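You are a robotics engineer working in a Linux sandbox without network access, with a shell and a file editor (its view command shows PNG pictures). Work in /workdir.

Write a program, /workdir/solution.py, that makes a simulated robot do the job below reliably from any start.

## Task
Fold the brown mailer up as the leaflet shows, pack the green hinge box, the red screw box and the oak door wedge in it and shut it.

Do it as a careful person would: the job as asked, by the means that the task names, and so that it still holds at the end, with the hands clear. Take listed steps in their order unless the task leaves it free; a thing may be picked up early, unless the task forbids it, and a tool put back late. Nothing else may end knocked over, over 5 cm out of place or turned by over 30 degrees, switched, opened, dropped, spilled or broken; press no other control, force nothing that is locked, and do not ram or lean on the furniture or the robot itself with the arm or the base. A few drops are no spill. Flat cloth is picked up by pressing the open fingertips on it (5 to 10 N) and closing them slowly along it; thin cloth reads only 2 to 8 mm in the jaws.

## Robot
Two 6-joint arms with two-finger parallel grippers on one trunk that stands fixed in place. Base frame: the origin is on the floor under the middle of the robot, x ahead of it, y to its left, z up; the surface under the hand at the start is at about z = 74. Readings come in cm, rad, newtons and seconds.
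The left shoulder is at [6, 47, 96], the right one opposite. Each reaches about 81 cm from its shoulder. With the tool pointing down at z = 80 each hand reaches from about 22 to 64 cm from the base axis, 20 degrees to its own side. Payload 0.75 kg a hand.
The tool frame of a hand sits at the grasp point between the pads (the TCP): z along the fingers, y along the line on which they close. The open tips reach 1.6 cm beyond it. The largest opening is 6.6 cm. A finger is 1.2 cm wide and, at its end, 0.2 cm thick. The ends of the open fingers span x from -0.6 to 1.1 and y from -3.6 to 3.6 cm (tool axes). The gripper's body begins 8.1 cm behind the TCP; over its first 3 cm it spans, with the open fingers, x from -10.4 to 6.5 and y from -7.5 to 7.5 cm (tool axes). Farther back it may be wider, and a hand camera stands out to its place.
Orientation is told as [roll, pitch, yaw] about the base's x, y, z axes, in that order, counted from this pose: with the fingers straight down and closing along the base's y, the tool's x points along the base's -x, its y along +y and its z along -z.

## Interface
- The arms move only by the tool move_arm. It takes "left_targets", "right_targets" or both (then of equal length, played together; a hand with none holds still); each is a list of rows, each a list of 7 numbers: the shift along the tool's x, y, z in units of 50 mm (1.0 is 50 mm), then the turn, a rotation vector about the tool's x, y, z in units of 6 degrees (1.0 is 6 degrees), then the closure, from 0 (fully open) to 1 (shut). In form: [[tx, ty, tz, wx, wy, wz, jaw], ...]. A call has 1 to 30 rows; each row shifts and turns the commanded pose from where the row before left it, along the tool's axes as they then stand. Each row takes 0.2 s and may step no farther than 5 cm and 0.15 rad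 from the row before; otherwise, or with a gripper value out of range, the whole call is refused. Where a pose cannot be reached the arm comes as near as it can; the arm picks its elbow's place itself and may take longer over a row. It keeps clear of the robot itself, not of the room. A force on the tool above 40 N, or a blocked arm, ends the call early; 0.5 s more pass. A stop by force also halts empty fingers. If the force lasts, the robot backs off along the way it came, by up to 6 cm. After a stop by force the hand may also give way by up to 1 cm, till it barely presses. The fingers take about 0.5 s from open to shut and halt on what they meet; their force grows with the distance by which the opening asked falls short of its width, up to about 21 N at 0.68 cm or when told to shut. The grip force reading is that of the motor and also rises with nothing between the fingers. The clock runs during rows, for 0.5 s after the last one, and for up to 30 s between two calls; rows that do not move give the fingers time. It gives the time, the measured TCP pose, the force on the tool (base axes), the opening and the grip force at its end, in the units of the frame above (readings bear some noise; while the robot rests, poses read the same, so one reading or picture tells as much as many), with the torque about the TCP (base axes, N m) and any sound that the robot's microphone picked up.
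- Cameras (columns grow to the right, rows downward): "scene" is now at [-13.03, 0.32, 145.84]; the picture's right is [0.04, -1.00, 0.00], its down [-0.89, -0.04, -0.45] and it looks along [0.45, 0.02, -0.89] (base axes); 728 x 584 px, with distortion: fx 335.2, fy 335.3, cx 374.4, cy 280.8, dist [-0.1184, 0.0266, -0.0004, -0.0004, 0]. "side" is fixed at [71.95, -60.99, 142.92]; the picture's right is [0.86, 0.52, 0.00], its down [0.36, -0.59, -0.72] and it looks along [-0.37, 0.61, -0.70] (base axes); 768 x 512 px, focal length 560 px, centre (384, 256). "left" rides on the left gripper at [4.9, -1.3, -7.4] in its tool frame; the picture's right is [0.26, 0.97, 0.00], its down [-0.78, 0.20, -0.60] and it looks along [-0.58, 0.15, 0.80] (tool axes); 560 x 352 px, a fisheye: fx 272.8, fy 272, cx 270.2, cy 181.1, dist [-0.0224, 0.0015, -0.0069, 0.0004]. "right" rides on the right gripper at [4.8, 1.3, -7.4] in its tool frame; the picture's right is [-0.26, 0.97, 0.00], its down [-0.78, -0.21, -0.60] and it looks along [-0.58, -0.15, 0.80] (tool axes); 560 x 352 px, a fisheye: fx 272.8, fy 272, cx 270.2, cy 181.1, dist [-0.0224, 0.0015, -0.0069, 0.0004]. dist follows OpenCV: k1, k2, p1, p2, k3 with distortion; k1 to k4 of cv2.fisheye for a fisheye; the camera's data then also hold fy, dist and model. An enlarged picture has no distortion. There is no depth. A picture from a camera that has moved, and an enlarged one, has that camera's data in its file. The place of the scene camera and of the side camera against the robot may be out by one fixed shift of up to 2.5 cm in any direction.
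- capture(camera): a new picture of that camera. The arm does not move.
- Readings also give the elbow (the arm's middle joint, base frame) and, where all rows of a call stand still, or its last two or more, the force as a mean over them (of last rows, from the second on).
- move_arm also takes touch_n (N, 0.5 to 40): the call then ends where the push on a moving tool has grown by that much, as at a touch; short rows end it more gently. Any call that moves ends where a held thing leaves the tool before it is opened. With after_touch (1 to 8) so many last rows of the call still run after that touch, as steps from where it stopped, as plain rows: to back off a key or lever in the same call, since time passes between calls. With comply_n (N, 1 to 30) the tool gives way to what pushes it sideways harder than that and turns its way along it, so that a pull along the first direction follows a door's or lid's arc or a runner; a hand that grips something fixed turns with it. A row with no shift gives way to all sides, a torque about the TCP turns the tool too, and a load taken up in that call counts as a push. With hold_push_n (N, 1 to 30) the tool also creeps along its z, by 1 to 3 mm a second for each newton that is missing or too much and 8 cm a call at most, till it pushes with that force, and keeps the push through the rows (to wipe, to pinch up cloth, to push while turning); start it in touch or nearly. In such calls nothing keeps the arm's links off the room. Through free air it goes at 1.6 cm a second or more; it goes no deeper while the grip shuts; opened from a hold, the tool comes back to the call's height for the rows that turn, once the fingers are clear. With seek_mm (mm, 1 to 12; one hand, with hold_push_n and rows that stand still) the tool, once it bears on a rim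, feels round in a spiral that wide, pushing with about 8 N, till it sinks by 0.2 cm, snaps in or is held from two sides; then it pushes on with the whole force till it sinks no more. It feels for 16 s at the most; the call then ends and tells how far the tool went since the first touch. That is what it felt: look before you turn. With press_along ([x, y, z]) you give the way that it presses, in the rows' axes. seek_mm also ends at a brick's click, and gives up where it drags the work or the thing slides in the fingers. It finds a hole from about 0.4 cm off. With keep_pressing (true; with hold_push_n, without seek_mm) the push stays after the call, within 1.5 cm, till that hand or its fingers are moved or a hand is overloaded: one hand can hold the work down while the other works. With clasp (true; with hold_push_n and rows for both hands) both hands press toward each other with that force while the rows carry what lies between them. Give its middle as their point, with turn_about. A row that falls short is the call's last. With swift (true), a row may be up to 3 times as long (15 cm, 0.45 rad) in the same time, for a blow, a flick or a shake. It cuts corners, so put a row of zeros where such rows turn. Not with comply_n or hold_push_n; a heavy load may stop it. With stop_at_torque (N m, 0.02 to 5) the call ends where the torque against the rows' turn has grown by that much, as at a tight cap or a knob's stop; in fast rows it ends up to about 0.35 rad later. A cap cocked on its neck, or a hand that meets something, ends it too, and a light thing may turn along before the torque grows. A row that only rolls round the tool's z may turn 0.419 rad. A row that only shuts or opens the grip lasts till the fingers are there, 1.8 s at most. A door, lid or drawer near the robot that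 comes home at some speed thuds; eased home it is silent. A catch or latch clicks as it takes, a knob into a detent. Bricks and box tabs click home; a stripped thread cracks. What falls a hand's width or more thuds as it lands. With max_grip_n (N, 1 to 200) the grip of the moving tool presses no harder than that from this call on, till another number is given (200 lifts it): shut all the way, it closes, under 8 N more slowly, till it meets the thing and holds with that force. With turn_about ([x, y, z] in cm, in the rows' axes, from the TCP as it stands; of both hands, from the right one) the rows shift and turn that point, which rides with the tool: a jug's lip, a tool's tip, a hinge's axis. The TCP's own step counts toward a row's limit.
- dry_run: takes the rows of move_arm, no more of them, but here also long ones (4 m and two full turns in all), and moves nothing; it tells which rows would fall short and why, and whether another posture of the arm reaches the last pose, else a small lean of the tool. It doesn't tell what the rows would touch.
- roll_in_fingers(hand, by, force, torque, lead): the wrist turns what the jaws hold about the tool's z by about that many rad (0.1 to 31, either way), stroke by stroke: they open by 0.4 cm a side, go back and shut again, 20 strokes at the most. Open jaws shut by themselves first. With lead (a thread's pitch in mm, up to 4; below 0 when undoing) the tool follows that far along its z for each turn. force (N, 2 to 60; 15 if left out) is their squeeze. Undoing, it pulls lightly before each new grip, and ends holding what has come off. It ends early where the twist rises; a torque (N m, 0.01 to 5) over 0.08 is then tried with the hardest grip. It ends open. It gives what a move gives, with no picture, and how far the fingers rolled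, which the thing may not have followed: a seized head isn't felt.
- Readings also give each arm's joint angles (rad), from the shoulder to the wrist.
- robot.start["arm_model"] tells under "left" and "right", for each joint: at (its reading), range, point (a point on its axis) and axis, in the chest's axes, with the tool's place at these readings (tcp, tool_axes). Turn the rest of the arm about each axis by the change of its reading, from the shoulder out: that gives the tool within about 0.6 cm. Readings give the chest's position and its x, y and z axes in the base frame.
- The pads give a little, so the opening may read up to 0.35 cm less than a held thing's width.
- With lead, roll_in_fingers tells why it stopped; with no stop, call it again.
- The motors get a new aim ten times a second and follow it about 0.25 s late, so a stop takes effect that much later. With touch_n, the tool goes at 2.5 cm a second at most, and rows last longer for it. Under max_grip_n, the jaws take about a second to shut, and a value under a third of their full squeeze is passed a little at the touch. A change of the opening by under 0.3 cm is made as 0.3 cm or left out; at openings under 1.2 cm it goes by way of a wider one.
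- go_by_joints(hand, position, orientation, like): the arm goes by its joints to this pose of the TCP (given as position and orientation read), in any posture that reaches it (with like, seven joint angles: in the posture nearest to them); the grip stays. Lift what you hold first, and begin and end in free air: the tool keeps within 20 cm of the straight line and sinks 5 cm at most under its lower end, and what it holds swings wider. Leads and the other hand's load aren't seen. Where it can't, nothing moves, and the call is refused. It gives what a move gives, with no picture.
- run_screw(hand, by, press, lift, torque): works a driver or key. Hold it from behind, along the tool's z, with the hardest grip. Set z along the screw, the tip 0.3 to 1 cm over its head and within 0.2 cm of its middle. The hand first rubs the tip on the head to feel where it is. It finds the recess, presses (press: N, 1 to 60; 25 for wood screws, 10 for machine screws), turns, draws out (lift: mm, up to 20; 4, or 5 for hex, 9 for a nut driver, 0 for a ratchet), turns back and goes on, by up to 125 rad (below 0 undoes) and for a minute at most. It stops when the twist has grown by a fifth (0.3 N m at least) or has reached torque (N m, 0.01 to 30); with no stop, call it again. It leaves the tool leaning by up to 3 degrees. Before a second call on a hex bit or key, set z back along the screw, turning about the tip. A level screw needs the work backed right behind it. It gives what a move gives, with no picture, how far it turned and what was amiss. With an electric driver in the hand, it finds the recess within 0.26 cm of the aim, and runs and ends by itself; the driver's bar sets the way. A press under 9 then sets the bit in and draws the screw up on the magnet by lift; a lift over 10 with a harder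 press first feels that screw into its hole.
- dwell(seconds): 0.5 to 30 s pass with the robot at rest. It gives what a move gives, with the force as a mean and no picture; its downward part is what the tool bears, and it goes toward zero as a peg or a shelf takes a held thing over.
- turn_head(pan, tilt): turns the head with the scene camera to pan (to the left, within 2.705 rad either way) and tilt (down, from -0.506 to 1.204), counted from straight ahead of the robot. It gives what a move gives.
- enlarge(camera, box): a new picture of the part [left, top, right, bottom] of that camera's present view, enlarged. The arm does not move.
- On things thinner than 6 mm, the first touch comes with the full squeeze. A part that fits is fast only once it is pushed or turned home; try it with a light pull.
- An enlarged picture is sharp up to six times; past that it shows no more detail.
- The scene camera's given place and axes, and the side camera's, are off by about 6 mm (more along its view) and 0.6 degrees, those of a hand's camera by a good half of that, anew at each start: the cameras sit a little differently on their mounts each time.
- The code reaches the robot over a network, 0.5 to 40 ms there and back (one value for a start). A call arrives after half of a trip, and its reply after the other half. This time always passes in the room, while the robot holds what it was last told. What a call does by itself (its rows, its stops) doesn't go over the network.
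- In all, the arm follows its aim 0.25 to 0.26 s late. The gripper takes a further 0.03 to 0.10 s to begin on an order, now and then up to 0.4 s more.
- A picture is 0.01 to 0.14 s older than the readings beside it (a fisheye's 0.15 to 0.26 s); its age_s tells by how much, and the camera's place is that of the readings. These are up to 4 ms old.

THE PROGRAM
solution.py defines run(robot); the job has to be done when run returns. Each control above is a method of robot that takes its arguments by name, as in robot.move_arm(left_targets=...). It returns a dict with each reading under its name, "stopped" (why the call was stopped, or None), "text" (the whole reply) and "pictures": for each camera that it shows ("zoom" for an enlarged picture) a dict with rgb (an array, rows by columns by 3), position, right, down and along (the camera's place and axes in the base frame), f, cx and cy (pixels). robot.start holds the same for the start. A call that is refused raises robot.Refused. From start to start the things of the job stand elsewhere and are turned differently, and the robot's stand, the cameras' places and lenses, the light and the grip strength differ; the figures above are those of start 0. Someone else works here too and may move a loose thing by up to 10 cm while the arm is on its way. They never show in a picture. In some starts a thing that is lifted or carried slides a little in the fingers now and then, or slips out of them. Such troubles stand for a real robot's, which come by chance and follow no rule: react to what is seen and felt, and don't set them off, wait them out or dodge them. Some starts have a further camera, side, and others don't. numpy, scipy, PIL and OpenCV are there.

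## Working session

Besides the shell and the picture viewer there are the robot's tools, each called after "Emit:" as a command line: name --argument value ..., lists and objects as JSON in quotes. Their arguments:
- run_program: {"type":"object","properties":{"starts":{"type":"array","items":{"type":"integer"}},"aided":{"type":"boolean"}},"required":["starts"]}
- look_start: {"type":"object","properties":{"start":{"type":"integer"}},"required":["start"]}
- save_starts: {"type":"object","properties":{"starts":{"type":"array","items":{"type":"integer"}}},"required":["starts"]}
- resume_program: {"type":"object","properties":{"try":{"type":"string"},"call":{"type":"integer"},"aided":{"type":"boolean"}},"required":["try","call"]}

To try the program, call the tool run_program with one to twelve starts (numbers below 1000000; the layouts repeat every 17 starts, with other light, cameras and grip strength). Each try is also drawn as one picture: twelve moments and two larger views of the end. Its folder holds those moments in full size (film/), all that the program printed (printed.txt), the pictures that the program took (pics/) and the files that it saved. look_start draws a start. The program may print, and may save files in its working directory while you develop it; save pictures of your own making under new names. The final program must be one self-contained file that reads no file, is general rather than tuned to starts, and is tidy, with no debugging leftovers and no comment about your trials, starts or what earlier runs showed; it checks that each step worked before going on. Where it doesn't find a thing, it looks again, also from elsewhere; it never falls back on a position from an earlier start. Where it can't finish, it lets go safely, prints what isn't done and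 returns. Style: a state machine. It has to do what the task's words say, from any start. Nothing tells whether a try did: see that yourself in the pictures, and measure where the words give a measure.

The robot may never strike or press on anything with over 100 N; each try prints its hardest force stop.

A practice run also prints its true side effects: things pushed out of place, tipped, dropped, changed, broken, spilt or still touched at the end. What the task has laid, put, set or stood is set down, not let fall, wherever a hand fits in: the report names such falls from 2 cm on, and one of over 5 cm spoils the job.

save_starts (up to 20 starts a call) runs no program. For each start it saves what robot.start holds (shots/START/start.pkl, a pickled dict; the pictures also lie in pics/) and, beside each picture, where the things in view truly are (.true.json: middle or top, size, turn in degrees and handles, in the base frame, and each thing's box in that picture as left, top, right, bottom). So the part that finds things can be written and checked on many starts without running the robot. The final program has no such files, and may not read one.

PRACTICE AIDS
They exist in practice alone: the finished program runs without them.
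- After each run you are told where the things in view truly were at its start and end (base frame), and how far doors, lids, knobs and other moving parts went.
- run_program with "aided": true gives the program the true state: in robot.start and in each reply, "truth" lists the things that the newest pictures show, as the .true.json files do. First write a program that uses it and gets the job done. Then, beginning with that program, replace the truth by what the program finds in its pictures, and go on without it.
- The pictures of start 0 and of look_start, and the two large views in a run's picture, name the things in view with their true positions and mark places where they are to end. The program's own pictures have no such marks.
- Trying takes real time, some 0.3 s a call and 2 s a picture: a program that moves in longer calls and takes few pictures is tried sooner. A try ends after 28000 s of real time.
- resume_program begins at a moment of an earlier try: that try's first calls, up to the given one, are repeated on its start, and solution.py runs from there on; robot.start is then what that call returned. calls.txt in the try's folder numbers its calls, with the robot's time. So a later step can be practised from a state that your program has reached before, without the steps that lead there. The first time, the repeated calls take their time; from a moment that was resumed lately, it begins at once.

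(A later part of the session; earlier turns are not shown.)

```bash
cd /workdir && ls && wc -l src/*.py && cat src/p9_job.py
```

```text
__pycache__
an1.py
an2.py
an3.py
an4.py
an5.py
an6.py
an7.py
an8.py
cal18.pkl
cal4.pkl
cal6.pkl
calposes.pkl
cam.py
clr.py
crop.py
cv.py
dev.py
devjob.py
dry.py
edit.py
ex_ear.py
ex_lid.py
ex_side.py
feas.py
fit0.py
geo0.py
harness.py
lg.py
mont.py
ob.py
old
pe.py
pe1.pkl
pe1.py
pe2.py
pics
rp.sh
runs
shots
solution.py
src
srch.py
start0
t1.py
t10.py
t11.py
t12.py
t13.py
t14.py
t15.py
t16.py
t17.py
t18.py
t19.py
t2.py
t20.py
t21.py
t22.py
t23.py
t24.py
t25.py
t26.py
t27.py
t28.py
t3.py
t4.py
t5.py
t6.py
t7.py
t8.py
t9.py
v
  102 src/p0_head.py
  206 src/p1_arm.py
  153 src/p2_card.py
  147 src/p3_room.py
  210 src/p4_eyes.py
  125 src/p4b_folds.py
   70 src/p5_calibrate.py
   80 src/p6_table.py
   63 src/p7_sight.py
  131 src/p8_bench.py
  587 src/p9_job.py
 1874 total
# --------------------------------------------------------------------------
# The job
# --------------------------------------------------------------------------

BLANK_MIDDLE = vec(0, 4.8, 0)   # the blank turns within 25 cm of this point
WORK_WIDTH = 36                 # the hands need the table this far to either side
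BACK_WALL_PLACE = Place(39.2, 0.5, SQUARE + 2)
SIDES_PLACE = Place(38, 0, SQUARE)
LOWER, UPPER = vec(1, 0, -1), vec(-1, 0, 1)
ENDS = {"front": -1, "back": 1}
TABS = 4
SIDES_ROLLED = {f"{hand} {panel}": 90 for hand in HANDS
                for panel in ("front ear", "back ear", "outer wall", "wall top", "inner wall")}


def strip_point(wall, roll, along, under=0.15):
    """A point on a side's inner wall, its outer wall being raised and itself rolled by the given angles."""
    ridge = vec(FLOOR_X, 0, CARD / 2) + (RIDGE_X - FLOOR_X) * slope(wall) + (INNER_X - RIDGE_X) * slope(wall + roll / 2)
    return ridge + along * slope(wall + roll) - under * slope(wall + roll + 90)


def astride(pitch, lean=0):
    """Tool axes with the jaws closing across a side wall."""
    return aim(180, pitch, 90) @ about_y(lean)


SIDE_PINCH = Spot(vec(9.24, 0, 2.6), astride(90, -25), 0.43)


def lid_folds(lid, wing=0, tuck=0):
    return {"back wall": 90, "lid": lid - 90, "left lid wing": wing, "right lid wing": wing, "tuck flap": tuck}


class Job(Bench):
    """The state machine: next_state chooses from what was last seen, and each state does one step."""

    def __init__(self, robot):
        super().__init__(robot)
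        self.first_place = self.front_wall_place = None
        self.items, self.packed = {}, []
        self.tries = Counter()

    def next_state(self):
        if self.mailer is None:
            return self.survey,
        if self.sight.arm_errors is None:
            return self.calibrate,
        return self.next_at_walls() or self.next_at_sides() or self.next_to_pack() or self.next_at_lid()

    def next_at_walls(self):
        """Steps while both sides lie flat."""
        mailer, folds = self.mailer, self.mailer.folds
        if not all(map(mailer.side_flat, HANDS)):
            return None
        for item, place in self.items.items():
            if abs(place.y) < WORK_WIDTH:
                return self.set_aside, item
        if folds["back wall"] < 22:
            if not mailer.near(self.first_place, 2.5, 6):
                return self.place_blank,
            return (self.lift_wing if folds["left lid wing"] < 10 else self.raise_lid),
        if folds["back wall"] < 78 and folds["front wall"] < 12:
            place, leeway, step = BACK_WALL_PLACE, (1.2, 4), self.fold_back_wall
        elif folds["front wall"] < 66 and not self.tries["fold_ear", RIGHT, "front"]:
            place, leeway = self.front_wall_place, (2.2, 6)
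            step = self.lift_front_wall if folds["front wall"] < 12 else self.fold_front_wall
        else:
            place, leeway, step = SIDES_PLACE, (1.8, 5), None
        return (self.slide_blank, place) if not mailer.near(place, *leeway) else step and (step,)

    def next_at_sides(self):
        mailer, folds = self.mailer, self.mailer.folds
        if self.packed:
            return None
        for hand, end in itertools.product(HANDS[::-1], ENDS):
            if folds[f"{hand} {end} ear"] < 70 and folds[f"{hand} outer wall"] < 24:
                return self.fold_ear, hand, end
        for hand in HANDS:
            if folds[f"{hand} outer wall"] < 24:
                return (self.curl_side if mailer.side_flat(hand) else self.raise_side), hand
        if not all(folds[f"{hand} outer wall"] > 78 and mailer.roll(hand) > 120 for hand in HANDS):
            return (self.roll_sides if self.tries["square_walls",] > self.tries["roll_sides",] else self.square_walls),
        for hand in HANDS:
            if self.tries["press_ridge", hand] <= self.tries["pinch_sides",]:
                return self.press_ridge, hand
        return (self.pinch_sides,) if self.body.clicks < TABS and self.tries["pinch_sides",] < 3 else None

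    def hidden_folds(self):
        """The folds that other panels hide or hold."""
        if self.packed:
            return [name for name in FOLDS if "lid" not in name and name not in ("back wall", "tuck flap")]
        return [f"{hand} {end} ear" for hand in HANDS for end in ENDS if self.mailer.folds[f"{hand} outer wall"] > 24]

    def next_to_pack(self):
        return next(((self.pack, item) for item in ITEMS if item not in self.packed), None)

    def next_at_lid(self):
        folds, lid = self.mailer.folds, self.mailer.lid_angle()
        if min(folds[f"{hand} lid wing"] for hand in HANDS) < 75 or lid < 112:
            return self.fold_wings,
        if folds["tuck flap"] < 30:
            return self.crease_tuck_flap,
        if folds["tuck flap"] < 75:
            return self.tuck_in,
        return (self.press_lid,) if lid < 175 else None

    # Getting ready

    def survey(self):
        """Find the blank, the leaflet, the table's edge and the things to pack."""
        self.stand_aside()
        tries = self.tries["survey",] - 1
        self.body.note(self.body.robot.turn_head(pan=0.2 * (0, 1, -1)[tries % 3], tilt=0.95))
        blank = self.sight.search(Mailer(0, 0, 0))
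        view = TopView(self.sight.whole, blank)
        self.room.mailer, self.room.leaflet_x = blank, view.leaflet_foot()
        self.first_place = Place(np.clip(self.room.leaflet_x - 30.5, 31.5, 34.5), 0, SQUARE)
        self.front_wall_place = Place(max(39.5, view.near_edge() + 14.5), 0.5, SQUARE + 2)

    def stand_aside(self):
        self.room.travel({hand: parked(hand, (28, 46, 97)) for hand in HANDS})

    def calibrate(self):
        """Show the blank to both hands' cameras from many postures."""
        x, y, _ = self.mailer.origin + self.mailer.axes @ BLANK_MIDDLE
        frame, shots = Place(np.clip(x - 5, 34, 42), np.clip(y, -6, 6), SQUARE), []
        self.room.floor = TABLE_Z + 2.5
        for hand in HANDS:
            for tip, angles in CALIBRATION_VIEWS:
                try:
                    self.travel({hand: Spot(vec(*tip), aim(*angles), FULL_GAP)}, frame)
                except Trouble:
                    continue
                self.body.dwell(0.5)
                shots.append(self.sight.shot(hand))
            self.stand_aside()
        self.room.floor = TABLE_Z + 1.0
        before, self.room.mailer = self.mailer, self.sight.search(self.mailer)
        if not self.mailer.near(before, 0.3, 1):
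            raise Trouble("the blank has been moved")
        self.room.mailer = self.sight.calibrate(shots, self.mailer)
        self.find_items()

    def place_blank(self):
        """Turn and slide the flat blank till its lid points away from the robot."""
        turn = np.clip(wrap(SQUARE - self.mailer.yaw), -64, 64)
        start, goal = (Place(*(place.origin + place.axes @ BLANK_MIDDLE)[:2], SQUARE + sign * turn / 2)
                       for place, sign in ((self.mailer, -1), (self.first_place, 1)))
        self.drag(Spot(vec(9, 0, CARD), aim(180, 80)), start, goal)

    def slide_blank(self, place):
        self.drag(Spot(vec(11.5, -2.2, CARD), aim(180, 80)), self.mailer, place)

    # Back and front walls

    def lift_wing(self):
        """Bend one wing of the lid up a little, to get a finger under it."""
        self.lift_edge(LEFT, Spot(vec(3, 18.3, CARD), aim(150, 65), 4), 4,
                       vec(WING_X, 18.5, 0), OUTWARD, WING_END - WING_X, astride(76), 55)
        self.let_go(RIGHT, 0, 0, 5)
        self.expect({"left lid wing": 20})

    def raise_lid(self):
        """Take the lid by that wing and swing it up with the back wall, so that a finger fits behind them.

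        The wing is bent flat again, out of the way of the side that will rise next to it.
        """
        def at(angle, wing, azimuth=20, force=0):
            tip, turn = on_panel("right lid wing", {"back wall": angle, "right lid wing": wing}, 10.9, 15.9)
            return Spot(tip, turn @ aim(180 + azimuth, 0, -90), push=about_x(angle) @ UP * force)

        under = Spot(vec(10.7, 15.9, 0.75), aim(180, 40, -90), 5, OUTWARD)
        self.hold(RIGHT, Spot(vec(-1, -3.3, CARD), aim(90, 66), 4), 12, 5, under.moved(6, 0, 2.5))
        self.move({LEFT: [under.moved(4.3, 0, 0), under.moved(2.3, 0, -0.15), under]}, 0.8)
        self.move({LEFT: [under.moved(0, 0, 0.75).opened(0)]}, 0.15)
        self.pinch(LEFT)
        self.move({LEFT: [at(*row) for row in ramp([(5, 38, 1, 1), (70, 16, 13, 2.4), (110, -16, 20, 3.2)], 5)]}, 1.2, 0.12)
        self.body.dwell(7)
        self.move({LEFT: [at(*row) for row in ramp([(58, -2), (105, -10)], 5)[::-1]]}, 1.5, 0.14)
        self.body.grip(LEFT, 5)
        self.move({LEFT: [at(58, -2).opened(5).backed(7)]}, 2.0)
        self.let_go(RIGHT, 0, 0, 5)
        self.expect({"back wall": 50, "left lid wing": 0})

    def pinch(self, *hands):
        self.move({hand: [self.spot(hand).opened(0)] * 3 for hand in hands})
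        if not all(0.08 < self.arms[hand].width < 0.7 for hand in hands):
            raise Trouble("the jaws hold no card")

    def fold_back_wall(self):
        """Push the back wall far over from behind, so that it springs back to upright."""
        def at(angle, radius, azimuth, pitch, force=0):
            tip = about_x(angle) @ vec(6, radius, -0.45) + vec(0, FLOOR_Y, CARD / 2)
            return Spot(tip, aim(180 + azimuth, pitch), push=about_x(angle) @ UP * force)

        rows = ramp([(25, 11, 5, 8, 0), (45, 11, 6, 8, 0), (65, 9, 14, 13, 1.5), (90, 6.2, 22, 22, 4),
                     (110, 5.4, 22, 30, 5), (125, 5.4, 22, 33, 7), (150, 5.4, 22, 38, 11)], 5,
                    max(30, self.mailer.folds["back wall"] - 12))
        self.hold(RIGHT, Spot(vec(-1, -4.3, CARD), aim(102, 48), 4), 12, 4.5, at(*rows[0]).moved(11, 0, 0))
        self.move({LEFT: [at(*rows[0])]}, 2.0)
        self.move({LEFT: [at(*row) for row in rows]}, 1.0, 0.12)
        for force in (13, 16, 19):
            self.move({LEFT: [at(158, *rows[-1, 1:4], force)] * 5})
            _, y, z = self.spot(LEFT, measured=True).tip
            if np.degrees(np.arctan2(z - CARD / 2, y - FLOOR_Y)) > 142:
                break
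        self.body.dwell(9)
        behind = at(62, 6, 22, 25)
        self.move({LEFT: [at(*row[:4]) for row in rows[::-1] if row[0] > 95] + [behind, behind.moved(11, 0, 1)]}, 1.5)
        self.let_go(RIGHT, 0, 0, 4.5)
        self.expect({"back wall": 84, "lid": -22, "left back ear": -14, "right back ear": -16})

    def lift_front_wall(self):
        self.lift_edge(LEFT, EDGE_HOLD, 1.9,
                       vec(-4, -FLOOR_Y, 0), FRONT, 6.4, aim(90, 78, -90), 67)
        self.let_go(RIGHT, 2, 0, 1.5)
        self.expect({"front wall": 30})

    def fold_front_wall(self):
        """Push the front wall far over with the outer finger."""
        def at(angle, out, height, gap, force):
            return Spot(vec(-2, -FLOOR_Y - out, height), about_y(18) @ aim(90, 78, -90), gap, FRONT,
                        about_x(-angle) @ UP * force)

        rows = ramp([(5, 7.2, 1, WIDE, 0), (25, 5.3, 1, WIDE, 0), (45, 3.8, 2.7, WIDE, 2), (73, 1.25, 4.2, WIDE, 3.5),
                     (90, 0.1, 4.7, 3, 4), (110, -1.5, 4.5, 2.5, 5), (125, -2.6, 4, 2.5, 7), (146, -3.9, 2.85, 2.5, 9.5)], 5,
                    np.clip(self.mailer.folds["front wall"] - 28, 5, 45))
        first = at(*rows[0, :4], 0)
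        self.hold(RIGHT, EDGE_HOLD, 16, 1.9, first.moved(0, 0, 4.5))
        self.move({LEFT: [first] + [at(*row) for row in rows],
                   RIGHT: [self.spot(RIGHT).pushing(0, -1, -16)]}, 0.8)
        self.body.dwell(8)
        self.move({LEFT: [at(*row[:3], 3.5, 0) for row in rows[::-1] if row[0] > 72] + [at(70, 2.2, 9, 3.5, 0)]}, 1.5)
        self.let_go(RIGHT, 2, 0, 1.5)
        self.expect({"front wall": 88, "left front ear": -18, "right front ear": -18})

    # Ears and sides

    def fold_ear(self, hand, end):
        """Sweep an ear inward with one finger and pinch it against its wall with the other."""
        s, wall = ENDS[end], self.mailer.folds[f"{end} wall"]
        ear = min(0, self.mailer.folds[f"{hand} {end} ear"])
        axes, inner = aim(180, 33) if s > 0 else aim(184, 38), vec(0, -s, 0)

        def at(angle, wall, outer, force):
            along, across = vec(0, s * cos(wall), sin(wall)), vec(0, -s * sin(wall), cos(wall))
            radial, ahead = (cos(a) * OUTWARD + sin(a) * across for a in (angle, angle + 90))
            x, y, _ = vec(EAR_X, s * FLOOR_Y, 0) + 1.5 * along + 3.3 * radial - 0.25 * ahead
            return Spot(vec(x, y, 1.6), axes, np.clip(outer - s * y, 0, WIDE), inner, force * ahead * [1, 1, 0])

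        behind = Spot(vec(12.4, s * (8.2 + 3.5 * cos(wall) - 5.3 * sin(ear)), 1.6), axes, 0.9, inner)
        self.hold(OTHER[hand], FLOOR_HOLD, 12, 8.5, behind.moved(4.4, 0, 0.4))
        self.move({hand: [behind]}, 2.0)
        rows = ramp([(ear, wall, 9.3, 0), (45, wall, 9.3, 1), (100, wall, 9.2, 2), (125, wall + 4, 7.4, 1.5),
                     (150, 88, 5.85, 0)], 10)
        self.move({hand: [at(*row) for row in rows]}, 0.8)
        self.body.dwell(8)
        self.move({hand: [Spot(vec(x, s * 5.85, 1.6), axes, gap, -inner)
                          for x, gap in ((6.5, 2.6), (7.2, 3.3), (9, 3.5), (12, 3.5), (16.5, 3.5))]}, 0.8)
        self.let_go(OTHER[hand], 0, 0, 8.5)
        self.expect({f"{hand} {end} ear": 88})

    def curl_side(self, hand):
        """Bend the end of a side up a little, to get a finger under it."""
        self.lift_edge(hand, FLOOR_HOLD, 8.5, vec(INNER_X, -0.7, 0), OUTWARD, STRIP_X - INNER_X, astride(74), 49)
        self.let_go(OTHER[hand], 0, 0, 8.5)
        self.expect({f"{hand} inner wall": 10, f"{hand} wall top": 5})

    def raise_side(self, hand):
        """Lift a side from below, so that its outer wall stays well off the table."""
        under = Spot(vec(21.9, 0, 0), astride(48), WIDE, LOWER)
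        landed = self.hold(OTHER[hand], FLOOR_HOLD, 16, 8.5, under.moved(2.5, 0, 2.5), under.moved(2.2, 0, 0))
        under = under.at_height(landed[hand].tip[2] + 0.25)
        self.move({hand: [under.moved(1.5, 0, 0), under]})
        rows = ramp([(0, 18, 4.8, 0, 48, WIDE), (5, 35, 4, 1, 48, WIDE), (15, 45, 3.3, 1.5, 48, WIDE),
< truncated lines 363-378 >
...0):
            tip, _ = on_panel("front wall", {"front wall": angle}, 6, -FLOOR_Y - 5.2, 0.3)
            return Spot(tip, aim(125, 42), push=-FRONT * force)

        behind = back(self.mailer.folds["back wall"] - 12)
        self.hold(RIGHT, Spot(vec(0, -1, CARD), aim(-90, 100), 4), 14, 8.5, behind.moved(11, 0, 2))
        self.move({LEFT: [behind, back(90, 1), back(100, 2.5)]})
        self.body.dwell(4)
        self.move({LEFT: [back(90), back(68), back(68).moved(11, 1, 2)]})
        self.expect({"back wall": 88, "lid": max(-9, self.mailer.folds["lid"])})
        self.travel({LEFT: front(60).backed(1.5)})
        self.move({LEFT: [front(85, 1), front(99, 3)]})
        self.body.dwell(4)
        self.move({LEFT: [front(85), front(60).backed(1.5)]})
        self.let_go(RIGHT, 0, 0, 8.5)
        self.expect({"front wall": 89})

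    def roll_sides(self):
        """Raise both outer walls and roll the inner walls over the ears, down to their slots."""
        def at(_, wall, roll, along, pitch, lean, play, inward, downward):
            tip = strip_point(wall, roll, along)
            gap = np.clip((FLOOR_X + CARD / 2 + play - tip[0]) / sin(pitch), 0, WIDE) if wall > 85 else WIDE
            return Spot(tip, astride(pitch, lean), gap, UPPER, vec(-inward, 0, -downward))

        rows = ramp([(0, 34, 15, 3, 35, 0, 3, 0, 0), (4, 60, 22, 3, 35, 0, 3, 1.5, -0.5),
                     (8, 86, 40, 3, 35, 0, 1.5, 2.5, 1.5), (11, 88, 70, 2.8, 50, 0, 0.4, 2, 4),
                     (14, 88, 95, 2.7, 70, -3, 0, 0, 6), (17, 88, 115, 2.9, 81, -18, 0, 0, 6),
                     (20, 88, 135, 3.4, 84, -24, -0.1, 0, 5), (23, 89, 157, 4.1, 88, -25, -0.2, 0, 2),
                     (26, 90, 180, 3.9, 90, -25, -0.55, 0, -2)], 1)
        self.approach(both(Spot(vec(21, 0, 8), astride(35), 5, UPPER)))
        self.move(both([at(*row) for row in rows]), 0.8, 0.06)
        self.seat_tabs()
        back = [at(*row[:6], 1, 0, 0) for row in rows[:13:-2]]
        self.move(both(back + [back[-1].moved(4, 0, 5)]))
        self.expect(SIDES_ROLLED)

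    def seat_tabs(self):
        """Pinch the sides till the tabs are over their slots, then stroke the inner walls down."""
        spots = both(SIDE_PINCH)
        for _ in range(4):
            self.move({hand: [spot.pushing(0, 0, 2)] * 5 for hand, spot in spots.items()})
            stuck = [hand for hand in HANDS if self.arms[hand].width > 1.2]
            if not stuck:
                break
            for hand in stuck:
                spots[hand] = SIDE_PINCH.at_height(self.spot(hand, measured=True).tip[2] + 0.25)
        self.move({hand: [spot.opened(0.8)] * 3 for hand, spot in spots.items()})
        low = SIDE_PINCH.moved(0, 0, -0.9).opened(0.8)
        self.move(both([low.moved(0, 0, 0.5).pushing(0, 0, -6), low.pushing(0, 0, -8)]), 0.3)
        self.move(both([low.opened(2)] * 4))

    def pinch_sides(self):
        """Seat the tabs of inner walls that stand but have not clicked."""
        wide = SIDE_PINCH.opened(4.5)
        self.approach(both(wide.backed(6.5)))
        self.move(both([wide]))
        self.seat_tabs()
        self.move(both([wide, wide.backed(7)]))

    def press_ridge(self, hand):
        """Press the top of a side down till the tabs of its inner wall sit in their slots."""
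        top = Spot(vec(8.85, -2.2, 6.65), aim(180, 88), 2)
        self.approach({hand: top.moved(0, 0, 2.5)})
        for force in (8, 18):
            self.move({hand: [top, top.pushing(0, 0, -force)]}, 0.7)
        self.move({hand: [top, top.moved(0, 0, 2.5)]})

    # Packing

    def find_items(self):
        self.stand_aside()
        view = TopView(self.sight.scene(), self.mailer)
        found = {item: view.find(item, view.x < self.room.leaflet_x) for item in ITEMS if item not in self.packed}
        self.items = {item: place for item, place in found.items() if place}

    def grasp_way(self, hand, place, gap):
        """The way point that takes a thing lying at a place by its long sides."""
        arm, options = self.arms[hand], []
        for lean, turn in itertools.product((0, 8, -8, 15, -15), (0, 180)):
            tip = vec(0.13 * cos(turn), 0, max(0.45, 0.15 + gap / 2 * sin(abs(lean))))
            way = place.way(Spot(tip, about_x(lean) @ aim(turn, 106), gap))
            q = arm.posture(way)
            if q is not None:
                room = deck_distance(arm_points(arm, q - arm.offset, gap))
                options.append((-min(room, 1), abs(lean), abs(q[5] - SIGN[hand]), way))
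        if not options:
            raise Trouble(f"the {hand} hand cannot reach {np.round(place.origin)}")
        return min(options, key=lambda option: option[:3])[3]

    def pick(self, item):
        """Take a thing off the table; gives the hand and the way point at which it was taken."""
        if item not in self.items:
            raise Trouble(f"the {item.name} is not to be seen")
        place, gap = self.items[item], min(FULL_GAP, item.size[1] + 2.4)
        hand = LEFT if place.y > 0 else RIGHT
        for _ in range(3):
            way = self.grasp_way(hand, place, gap)
            self.room.travel({hand: way._replace(p=way.p + 6 * UP, gap=FULL_GAP)})
            self.body.dwell(0.5)
            view = TopView(self.sight.hand(hand), self.mailer)
            before, place = place, view.find(item, np.hypot(view.x - place.x, view.y - place.y) < 17)
            if place is None:
                raise Trouble(f"the {item.name} is not under the hand")
            if np.linalg.norm(place.origin - before.origin) < 1.5 and abs(wrap(place.yaw - before.yaw, 180)) < 15:
                break
        way = self.grasp_way(hand, place, gap)
        self.room.travel({hand: way._replace(p=way.p + 3.5 * UP)})
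        self.body.move({hand: [way]}, 1.2)
        self.body.grip(hand, 0)
        if not LEAST_WIDTH < self.arms[hand].width < item.size[1] + 0.5:
            raise Trouble(f"the jaws missed the {item.name}")
        return hand, way._replace(gap=0)

    def set_down(self, hand, way, above):
        """Lower what a hand holds from above a way point till it rests on something, and let go."""
        arm, up = self.arms[hand], unit(above)
        for height in (2.4, 1.5, 0.7, 0.1):
            goal = way._replace(p=way.p + height * up)
            self.body.move({hand: [goal]}, 1.2)
            if arm.width < LEAST_WIDTH:
                raise Trouble("the thing has slipped out")
            if (arm.pose()[0] - goal.p) @ up > 0.55:
                break
        gap = min(FULL_GAP, arm.width + 0.8)
        self.body.grip(hand, gap)
        self.body.move({hand: [way._replace(p=way.p + above, gap=gap)]}, 1.5)

    def carry(self, item, deliver):
        """Pick a thing up and deliver it; where that fails, it is put back."""
        hand, start = self.pick(item)
        try:
            self.body.move({hand: [start._replace(p=start.p + 3 * UP)]})
            deliver(hand)
        except Trouble:
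            if self.arms[hand].width > LEAST_WIDTH and self.arms[hand].gap == 0:
                self.room.travel({hand: start._replace(p=start.p + 3 * UP)})
                self.set_down(hand, start, 5 * UP)
            raise

    def set_aside(self, item):
        """Put a thing that lies where the hands have to work further out."""
        def deliver(hand):
            end = self.grasp_way(hand, goal, 0)
            self.room.travel({hand: end._replace(p=end.p + 3 * UP)})
            self.set_down(hand, end, 5 * UP)

        place = self.items[item]
        taken = [other.origin for name, other in self.items.items() if name != item]
        spots = [Place(x, y * np.sign(place.y), 0) for y in (42, 47, 52) for x in range(int(self.front_wall_place.x) - 8, 54, 2)]
        goal = min(spots, key=lambda spot: np.linalg.norm(spot.origin - place.origin) + 10 * sum(
            max(0, 11 - np.linalg.norm(spot.origin - other)) for other in taken))
        self.carry(item, deliver)
        self.find_items()

    def pack(self, item):
        """Lay a thing on the floor of the box."""
        def deliver(hand):
            x = item.slot * SIGN[hand]
            tilt = -12 * np.sign(x) * (abs(x) > 2)
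            down = Spot(vec(x, 0.4, CARD + 0.45 + self.arms[hand].width / 2 * sin(abs(tilt))), about_y(tilt) @ aim(-90, 106))
            above = down.moved(*about_y(tilt) @ UP * 9)
            way = self.mailer.way(self.spot(hand).at_height(above.tip[2]), hand)
            self.body.move({hand: [way]})
            self.approach({hand: above})
            way = self.mailer.way(down, hand)
            self.set_down(hand, way, self.mailer.way(above, hand).p - way.p)

        self.expect(SIDES_ROLLED)
        self.find_items()
        self.carry(item, deliver)
        self.packed.append(item)

    # The lid

    def fold_wings(self):
        """Fold both wings square and carry the lid down by them till they are inside the box."""
        def at(lid, wing, gap=0, out=0):
            tip, turn = on_panel("right lid wing", lid_folds(lid, wing), WING_X + 2.8, LID_Y + 7.2, out)
            return Spot(tip, turn @ aim(258, 0, 90), gap)

        lid = self.mailer.lid_angle()
        wings = {hand: self.mailer.folds[f"{hand} lid wing"] for hand in HANDS}
        self.approach({hand: at(lid, wings[hand], 4).backed(5) for hand in HANDS})
        self.move({hand: [at(lid, wings[hand], 4)] for hand in HANDS}, 1.2)
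        self.pinch(*HANDS)
        self.move({hand: [at(lid, wing) for wing in np.linspace(wings[hand], 92, 8)]
                   + [at(angle, 92) for angle in np.linspace(lid, 122, 6)] for hand in HANDS}, 1.0, 0.08)
        self.room.mailer = self.mailer.moved_to(Place(36.5, -1, SQUARE))
        self.move(both([at(angle, 91) for angle in (122, 130, 138, 143, 148)]), 1.0, 0.08)
        self.body.dwell(5)
        self.move(both([at(137, 89)]))
        self.move(both([at(137, 89, 2.2)] * 3))
        self.move(both([at(137, 89, 2.2).backed(4.5), at(135, 80, 2.2, 4).backed(7)]), 1.5)
        self.expect(lid_folds(128, 87))

    def hold_ridge(self, ready):
        """Hold the box by the top of its right side, the left hand standing ready."""
        top = Spot(vec(8.85, 2.4, 6.7), aim(180, 70), 3.5)
        self.approach({RIGHT: top.moved(2.7, 0, 1.3), LEFT: ready})
        self.move({RIGHT: [top.moved(0, 0, 0.9), top, top.pushing(-0.6, 0, -5), top.pushing(-1.7, 0, -14)]}, 0.7)
        if self.spot(RIGHT, measured=True).tip[2] < 6:
            raise Trouble("the hand slid off the side of the box")
        self.glance()

    def leave_ridge(self):
        spot = self.spot(RIGHT)
        self.move({RIGHT: [spot.moved(0.3, 0, 0), spot.moved(1.2, 0, 1.3), spot.moved(7, 0, 3.3)]})

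    def crease_tuck_flap(self):
        """Pinch the tuck flap from the side and turn it past square."""
        def at(tuck, gap=0):
            tip, turn = on_panel("tuck flap", lid_folds(lid, tuck=tuck), 6.4, TUCK_Y + 3.1)
            return Spot(tip, turn @ aim(180, 0, -90), gap)

        lid, tuck = self.mailer.lid_angle(), self.mailer.folds["tuck flap"]
        self.hold_ridge(at(tuck, 6).backed(6))
        self.move({LEFT: [at(tuck, 6)]}, 2.0)
        self.pinch(LEFT)
        self.move({LEFT: [at(angle) for angle in np.linspace(tuck, 102, 11)]})
        self.body.dwell(5)
        self.move({LEFT: [at(angle) for angle in (90, 75, 60, 48)]}, 1.5, 0.14)
        self.body.grip(LEFT, 2.5)
        self.move({LEFT: [at(48, 2.5).backed(9)]}, 2.0)
        self.leave_ridge()
        self.expect({"tuck flap": 47})

    def tuck_in(self):
        """Bend the tuck flap under with the lower finger and bring the lid down with the upper one."""
        def at(lid, tuck, pitch, play, force=0, downward=0, under=0.15):
            tip, flap = on_panel("tuck flap", lid_folds(lid, tuck=tuck), 1, TUCK_Y + 3.3, under)
            top, turn = on_panel("lid", lid_folds(lid), 1, TUCK_Y, 0.15)
            axes = aim(90, pitch, -90)
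            gap = abs((top - tip) @ turn[:, 2] / (axes[:, 1] @ turn[:, 2]))
            return Spot(tip, axes, min(WIDE, gap + play), -UP, force * flap[:, 2] + downward * turn[:, 2])

        lid, tuck = self.mailer.lid_angle(), self.mailer.folds["tuck flap"]
        self.hold_ridge(at(lid, tuck, 52, 2, under=2.2))
        self.move({LEFT: [at(lid, tuck, 54, 2, under=0.5)]})
        rows = [(lid + 2, tuck + 5, 56, 2, 1), (max(lid + 2, 134), 62, 57, 1.8, 2), (max(lid, 136), 74, 56, 1.5, 2.5),
                (138, 85, 55, 1.2, 3), (140, 98, 55, 0.6, 3.5), (141, 106, 55, 0.1, 4), (141, 114, 54, -0.1, 4, 1),
                (146, 114, 50, -0.1, 4, 2), (151, 114, 46, -0.1, 4, 2), (155, 113, 43, -0.1, 4, 2),
                (159, 112, 40, -0.1, 4, 2)]
        self.move({LEFT: [at(*row) for row in rows]}, 0.6)
        self.body.dwell(1)
        self.move({LEFT: [at(159, 112, 40, 0).backed(distance) for distance in (0, 6)]})
        self.leave_ridge()
        self.expect({"lid": 66, "tuck flap": 104})

    def press_lid(self):
        def at(lid, force=0, under=0.15):
            tip, _ = on_panel("lid", lid_folds(lid), 1, LID_Y + 9.3, under)
            return Spot(tip, aim(90, 65, -90), push=-force * UP)

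        lid = min(self.mailer.lid_angle(), 170)
        self.hold_ridge(at(lid, under=2.5))
        self.move({LEFT: [at(*row) for row in ramp([(lid, 0), (174, 4), (183, 7)], 5)]}, 0.6)
        self.leave_ridge()
        self.body.dwell(6)
        self.move({LEFT: [at(180), at(180, under=4)]}, 0.7)
        self.expect(lid_folds(180, 89, 88))

    # Running

    def back_off(self):
        """Let go and draw both hands back the way they point."""
        for hand, arm in self.arms.items():
            p, R = arm.pose()
            gap = min(FULL_GAP, arm.width + 2) if arm.width > arm.gap + 0.08 else arm.gap
            try:
                self.body.move({hand: [Way(p, R, gap, NO_PUSH)] * 3})
                self.body.move({hand: [Way(p - 6 * R[:, 2] + UP, R, gap, NO_PUSH)]})
            except Trouble as trouble:
                print(f"While backing off: {trouble}")

    def attempt(self, action, *arguments):
        """Do a step and tell whether it went through; if not, the hands let go."""
        try:
            action(*arguments)
            return True
        except Trouble as trouble:
            print(f"{action.__name__}: {trouble}")
            self.back_off()
            return False

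    def step(self, *state):
        """Do a state's step and look at what came of it; tells whether the mailer was seen."""
        self.attempt(*state)
        return self.sight.arm_errors is None or any(self.attempt(self.inspect) for _ in range(4))

    def run(self):
        while state := self.next_state():
            name = state[0].__name__, *state[1:]
            self.tries[name] += 1
            if self.tries[name] > (9 if name[0].endswith("blank") else 5) or not self.step(*state):
                print("Not done:", name)
                break
        self.attempt(self.stand_aside)
```

```bash
cd /workdir && sed -n 245,285p src/p9_job.py; cat src/p8_bench.py; cat src/p7_sight.py
```

```text
        def at(angle, wall, outer, force):
            along, across = vec(0, s * cos(wall), sin(wall)), vec(0, -s * sin(wall), cos(wall))
            radial, ahead = (cos(a) * OUTWARD + sin(a) * across for a in (angle, angle + 90))
            x, y, _ = vec(EAR_X, s * FLOOR_Y, 0) + 1.5 * along + 3.3 * radial - 0.25 * ahead
            return Spot(vec(x, y, 1.6), axes, np.clip(outer - s * y, 0, WIDE), inner, force * ahead * [1, 1, 0])

        behind = Spot(vec(12.4, s * (8.2 + 3.5 * cos(wall) - 5.3 * sin(ear)), 1.6), axes, 0.9, inner)
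        self.hold(OTHER[hand], FLOOR_HOLD, 12, 8.5, behind.moved(4.4, 0, 0.4))
        self.move({hand: [behind]}, 2.0)
        rows = ramp([(ear, wall, 9.3, 0), (45, wall, 9.3, 1), (100, wall, 9.2, 2), (125, wall + 4, 7.4, 1.5),
                     (150, 88, 5.85, 0)], 10)
        self.move({hand: [at(*row) for row in rows]}, 0.8)
        self.body.dwell(8)
        self.move({hand: [Spot(vec(x, s * 5.85, 1.6), axes, gap, -inner)
                          for x, gap in ((6.5, 2.6), (7.2, 3.3), (9, 3.5), (12, 3.5), (16.5, 3.5))]}, 0.8)
        self.let_go(OTHER[hand], 0, 0, 8.5)
        self.expect({f"{hand} {end} ear": 88})

    def curl_side(self, hand):
        """Bend the end of a side up a little, to get a finger under it."""
        self.lift_edge(hand, FLOOR_HOLD, 8.5, vec(INNER_X, -0.7, 0), OUTWARD, STRIP_X - INNER_X, astride(74), 49)
        self.let_go(OTHER[hand], 0, 0, 8.5)
        self.expect({f"{hand} inner wall": 10, f"{hand} wall top": 5})

    def raise_side(self, hand):
        """Lift a side from below, so that its outer wall stays well off the table."""
        under = Spot(vec(21.9, 0, 0), astride(48), WIDE, LOWER)
        landed = self.hold(OTHER[hand], FLOOR_HOLD, 16, 8.5, under.moved(2.5, 0, 2.5), under.moved(2.2, 0, 0))
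        under = under.at_height(landed[hand].tip[2] + 0.25)
        self.move({hand: [under.moved(1.5, 0, 0), under]})
        rows = ramp([(0, 18, 4.8, 0, 48, WIDE), (5, 35, 4, 1, 48, WIDE), (15, 45, 3.3, 1.5, 48, WIDE),
                     (35, 50, 3, 2, 48, WIDE), (70, 55, 3, 2.5, 35, 4.5)], 5)
        path = [Spot(strip_point(wall, roll, along, 0.2), astride(pitch), gap, LOWER, force * slope(wall + roll + 90))
                for wall, roll, along, force, pitch, gap in rows]
        self.move({hand: path}, 0.8)
        self.body.dwell(6)
        self.move({hand: path[:3:-2] + [under.moved(0.3, 0, 4), under.moved(4.3, 0, 5)]}, 1.2)
        self.let_go(OTHER[hand], 0, 0, 8.5)
        self.expect({f"{hand} outer wall": 36, f"{hand} inner wall": 12, f"{hand} wall top": 3})

    def square_walls(self):
# --------------------------------------------------------------------------
# Hands at the mailer
# --------------------------------------------------------------------------

WIDE = 6.5
SQUARE = -90                                                   # the yaw at which the lid lies away from the robot
FLOOR_HOLD = Spot(vec(2, -1.9, CARD), aim(180, 74), 1.4)
EDGE_HOLD = Spot(vec(8.9, 1.5, CARD), aim(180, 43), 2)
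WATCH = Spot(vec(25, -2, 17), aim(180, 72), FULL_GAP)


def both(spots):
    return {hand: spots for hand in HANDS}


class Bench:
    """Moves told in the mailer's frame, and the knowledge of where it is."""

    def __init__(self, robot):
        self.body = Body(robot)
        self.arms, self.room, self.sight = self.body.arms, Room(self.body), Sight(self.body)

    @property
    def mailer(self):
        return self.room.mailer

    def expect(self, folds):
        self.room.mailer = self.mailer.folded(folds)

    def glance(self):
        """Find the mailer's place anew while the hands are at it."""
        self.room.mailer = self.sight.track(self.mailer)

    def inspect(self):
        """Stand back and see how the mailer lies and is folded."""
        self.travel(both(WATCH), Place(np.clip(self.mailer.x, 33, 44), np.clip(self.mailer.y, -8, 8), SQUARE))
        self.body.dwell(0.5)
        for arm in self.arms.values():
            arm.trim()
        self.room.mailer = self.sight.inspect(self.mailer, self.hidden_folds())

    def spot(self, hand, finger=None, measured=False):
        return self.mailer.spot(self.arms[hand], finger, measured)

    def move(self, spots, step=1.0, turn_step=0.1, frame=None, **options):
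        """Move hands along straight lines through a list of spots each."""
        frame = frame or self.mailer
        self.body.move({hand: [frame.way(spot, hand) for spot in path] for hand, path in spots.items()},
                       step, turn_step, **options)

    def travel(self, spots, frame=None):
        self.room.travel({hand: (frame or self.mailer).way(spot, hand) for hand, spot in spots.items()})

    def approach(self, spots, frame=None):
        """Travel to the mailer and make sure that it is still there."""
        before = self.mailer
        self.travel(spots, frame)
        self.glance()
        if not self.mailer.near(before, 1.5, 6):
            raise Trouble("the mailer has been moved")

    def land(self, spots, frame=None):
        """Lower fingertips till they bear on something; gives the spots at the heights reached."""
        frame, landed = frame or self.mailer, {}
        spots = {hand: spot.moved(0, 0, max(-1.05 * spot.axes[2, 0], 0.5 * spot.axes[2, 0])) for hand, spot in spots.items()}
        self.move({hand: [spot.moved(0, 0, 1)] for hand, spot in spots.items()}, 1.5, frame=frame)
        for depth in (0.45, 0.9, 1.35):
            self.move({hand: [spots[hand].moved(0, 0, -depth)] for hand in spots if hand not in landed}, 0.5, frame=frame)
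            for hand, spot in spots.items():
                height = frame.spot(self.arms[hand], spot.finger, measured=True).tip[2]
                if hand not in landed and height > spot.tip[2] - depth + 0.35:
                    landed[hand] = spot.at_height(height)
            if len(landed) == len(spots):
                break
        if any(hand not in landed or abs(landed[hand].tip[2] - spot.tip[2]) > 0.9 for hand, spot in spots.items()):
            raise Trouble("the fingertips did not meet what they should")
        return landed

    def hold(self, hand, spot, force, above, ready, to_land=None):
        """Press the mailer down with one hand, the other standing ready or landing as well."""
        self.approach({hand: spot.moved(0, 0, above), OTHER[hand]: ready})
        landed = self.land({hand: spot} | ({OTHER[hand]: to_land} if to_land else {}))
        self.move({hand: [landed[hand].pushing(0, 0, -force)]})
        self.glance()
        return landed

    def let_go(self, hand, *shift):
        spot = self.spot(hand)
        self.move({hand: [spot, spot.moved(0, 0, 0.8), spot.moved(*shift)]}, 2.0)

    def drag(self, spot, start, goal):
        """Slide the mailer under both hands, which go from one frame to another."""
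        self.approach(both(spot.moved(0, 0, 4)), start)
        pressed = {hand: [spot.pushing(0, 0, -7)] for hand, spot in self.land(both(spot), start).items()}
        self.move(pressed, frame=start)
        turn = wrap(goal.yaw - start.yaw)
        frames = [Place(*(start.origin + (goal.origin - start.origin) * part)[:2], start.yaw + turn * part)
                  for part in np.linspace(0, 1, 2 + int(abs(turn) / 8))]
        paths = {hand: [frame.way(pressed[hand][0], hand) for frame in frames] for hand in HANDS}
        self.body.move({hand: [way._replace(push=way.push + 4 * unit(way.p - last.p)) for last, way in zip(path, path[1:])]
                        for hand, path in paths.items()}, 1.0, 0.05)
        self.move({hand: [pressed[hand][0].pushing(0, 0, 0), spot.moved(0, 0, 4)] for hand in HANDS}, 2.0, frame=goal)
        x, y, _ = goal.origin + about_z(turn) @ (self.mailer.origin - start.origin)
        self.room.mailer = self.mailer.moved_to(Place(x, y, self.mailer.yaw + turn))

    def lift_edge(self, hand, holder, above, hinge, outward, length, axes, top):
        """Crease a panel that lies flat: the outer finger leans on its edge and takes it up by friction.

        The other hand holds the blank against that, and still does so at the end.
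        """
        def at(angle, inward=0, upward=0, beyond=-0.3):
            tip = hinge + (length + beyond) * (outward * cos(angle) + UP * sin(angle))
            return Spot(tip, axes, WIDE, outward, UP * upward - outward * inward)

        other, outside = OTHER[hand], at(0, beyond=0.8)
        landed = self.hold(other, holder, 16, above, outside.moved(0, 0, 3), outside)
        hinge, held = hinge + UP * landed[hand].tip[2], self.spot(other)

        def against(force):
            return held._replace(push=0.4 * force * outward * [-1, 1, 1] - 16 * UP)

        seating = [(5, -2), (6, 0), (6, 0), (6, 0), (4, -4), (4, -5), (7, -3)]
        self.move({hand: [at(0, *push) for push in seating], other: [against(push[0]) for push in seating]}, 0.4)
        angles = np.r_[1.5, 4, np.arange(7, top + 1, 6)]
        forces = 7 / np.maximum(cos(angles), 0.72)
        self.move({hand: [at(angle, force * cos(angle), min(angle / 15, 1.5) - 0.8 * force * sin(angle))
                          for angle, force in zip(angles, forces)]}, 0.7)
        self.body.dwell(4)
        self.move({hand: [at(top - 10, 4), at(top - 20, 2), at(top - 30), at(0, beyond=2).moved(0, 0, 2.5)],
                   other: [against(0)]})
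        return landed[hand].tip[2]
class Sight:
    """The calibrated cameras and what they find."""

    def __init__(self, body):
        self.body = body
        self.head_error = np.zeros(6)
        self.arm_errors = None
        self.whole = None

    def scene(self, mailer=None):
        """The head camera with a new picture: of the whole table, or enlarged round the mailer."""
        if mailer is None:
            self.whole = Camera(self.body.picture("scene")).moved(self.head_error)
            return self.whole
        pixels = self.whole.project(np.vstack(list(mailer.outlines().values())))
        box = np.clip([pixels.min(0) - 22, pixels.max(0) + 22], 0, self.whole.picture["rgb"].shape[1::-1])
        return Camera(self.body.picture("scene", box.ravel())).moved(self.head_error)

    def shot(self, hand):
        picture, arm = self.body.picture(hand), self.body.arms[hand]
        return Shot(arm, arm.q_read, arm.pose_read, picture)

    def hand(self, hand):
        return hand_camera(self.shot(hand), self.arm_errors[hand])

    def search(self, mailer):
        """Look all over the table for the mailer, folded as it is thought to be."""
        camera = self.scene()
        match = Match(camera.picture, shrink=2)

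        def overlap(x):
            return match.overlap(camera, mailer.moved_to(Place(*x)))

        grid = sorted(itertools.product(range(22, 60, 5), range(-30, 31, 5), range(-180, 180, 20)), key=overlap)
        x = max((climb(overlap, vec(*x), (2.5, 2.5, 10), 3) for x in grid[-6:]), key=overlap)
        found = mailer.moved_to(Place(*x))
        if overlap(x) < 0.55 * silhouette(camera, found, match.evidence.shape, match.shrink).sum():
            raise Trouble("the mailer is not to be seen")
        return self.track(found)

    def track(self, mailer):
        """The mailer's place as the head camera sees it."""
        return fit_place(View(self.scene(mailer), mailer), mailer)

    def inspect(self, mailer, fixed):
        """Its place and its folds as all three cameras see them."""
        views = [View(camera, mailer) for camera in (self.hand(LEFT), self.hand(RIGHT), self.scene(mailer))]
        seen = fit_mailer(views, mailer, fixed)
        hits, wrong = np.sum([view.agreement(view.camera, seen) for view in views], 0)
        if hits < 100 or wrong > 0.5 * hits:
            raise Trouble("the mailer does not look as it should")
        return seen

    def calibrate(self, shots, blank):
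        """Learn the errors of arms and cameras from pictures of the blank; gives its true place."""
        self.arm_errors, blank = fit_arms(shots, blank)
        for hand, arm in self.body.arms.items():
            arm.recalibrate(np.radians(self.arm_errors[hand][:6]), self.arm_errors[hand][12:])
        camera = self.scene(blank)
        _, self.head_error, _ = place_camera(Match(camera.picture), camera, blank, [0], np.repeat([1.5, 0.6], 3),
                                             (16, 10, 6, 4, 3))
        self.scene()
        return blank
```

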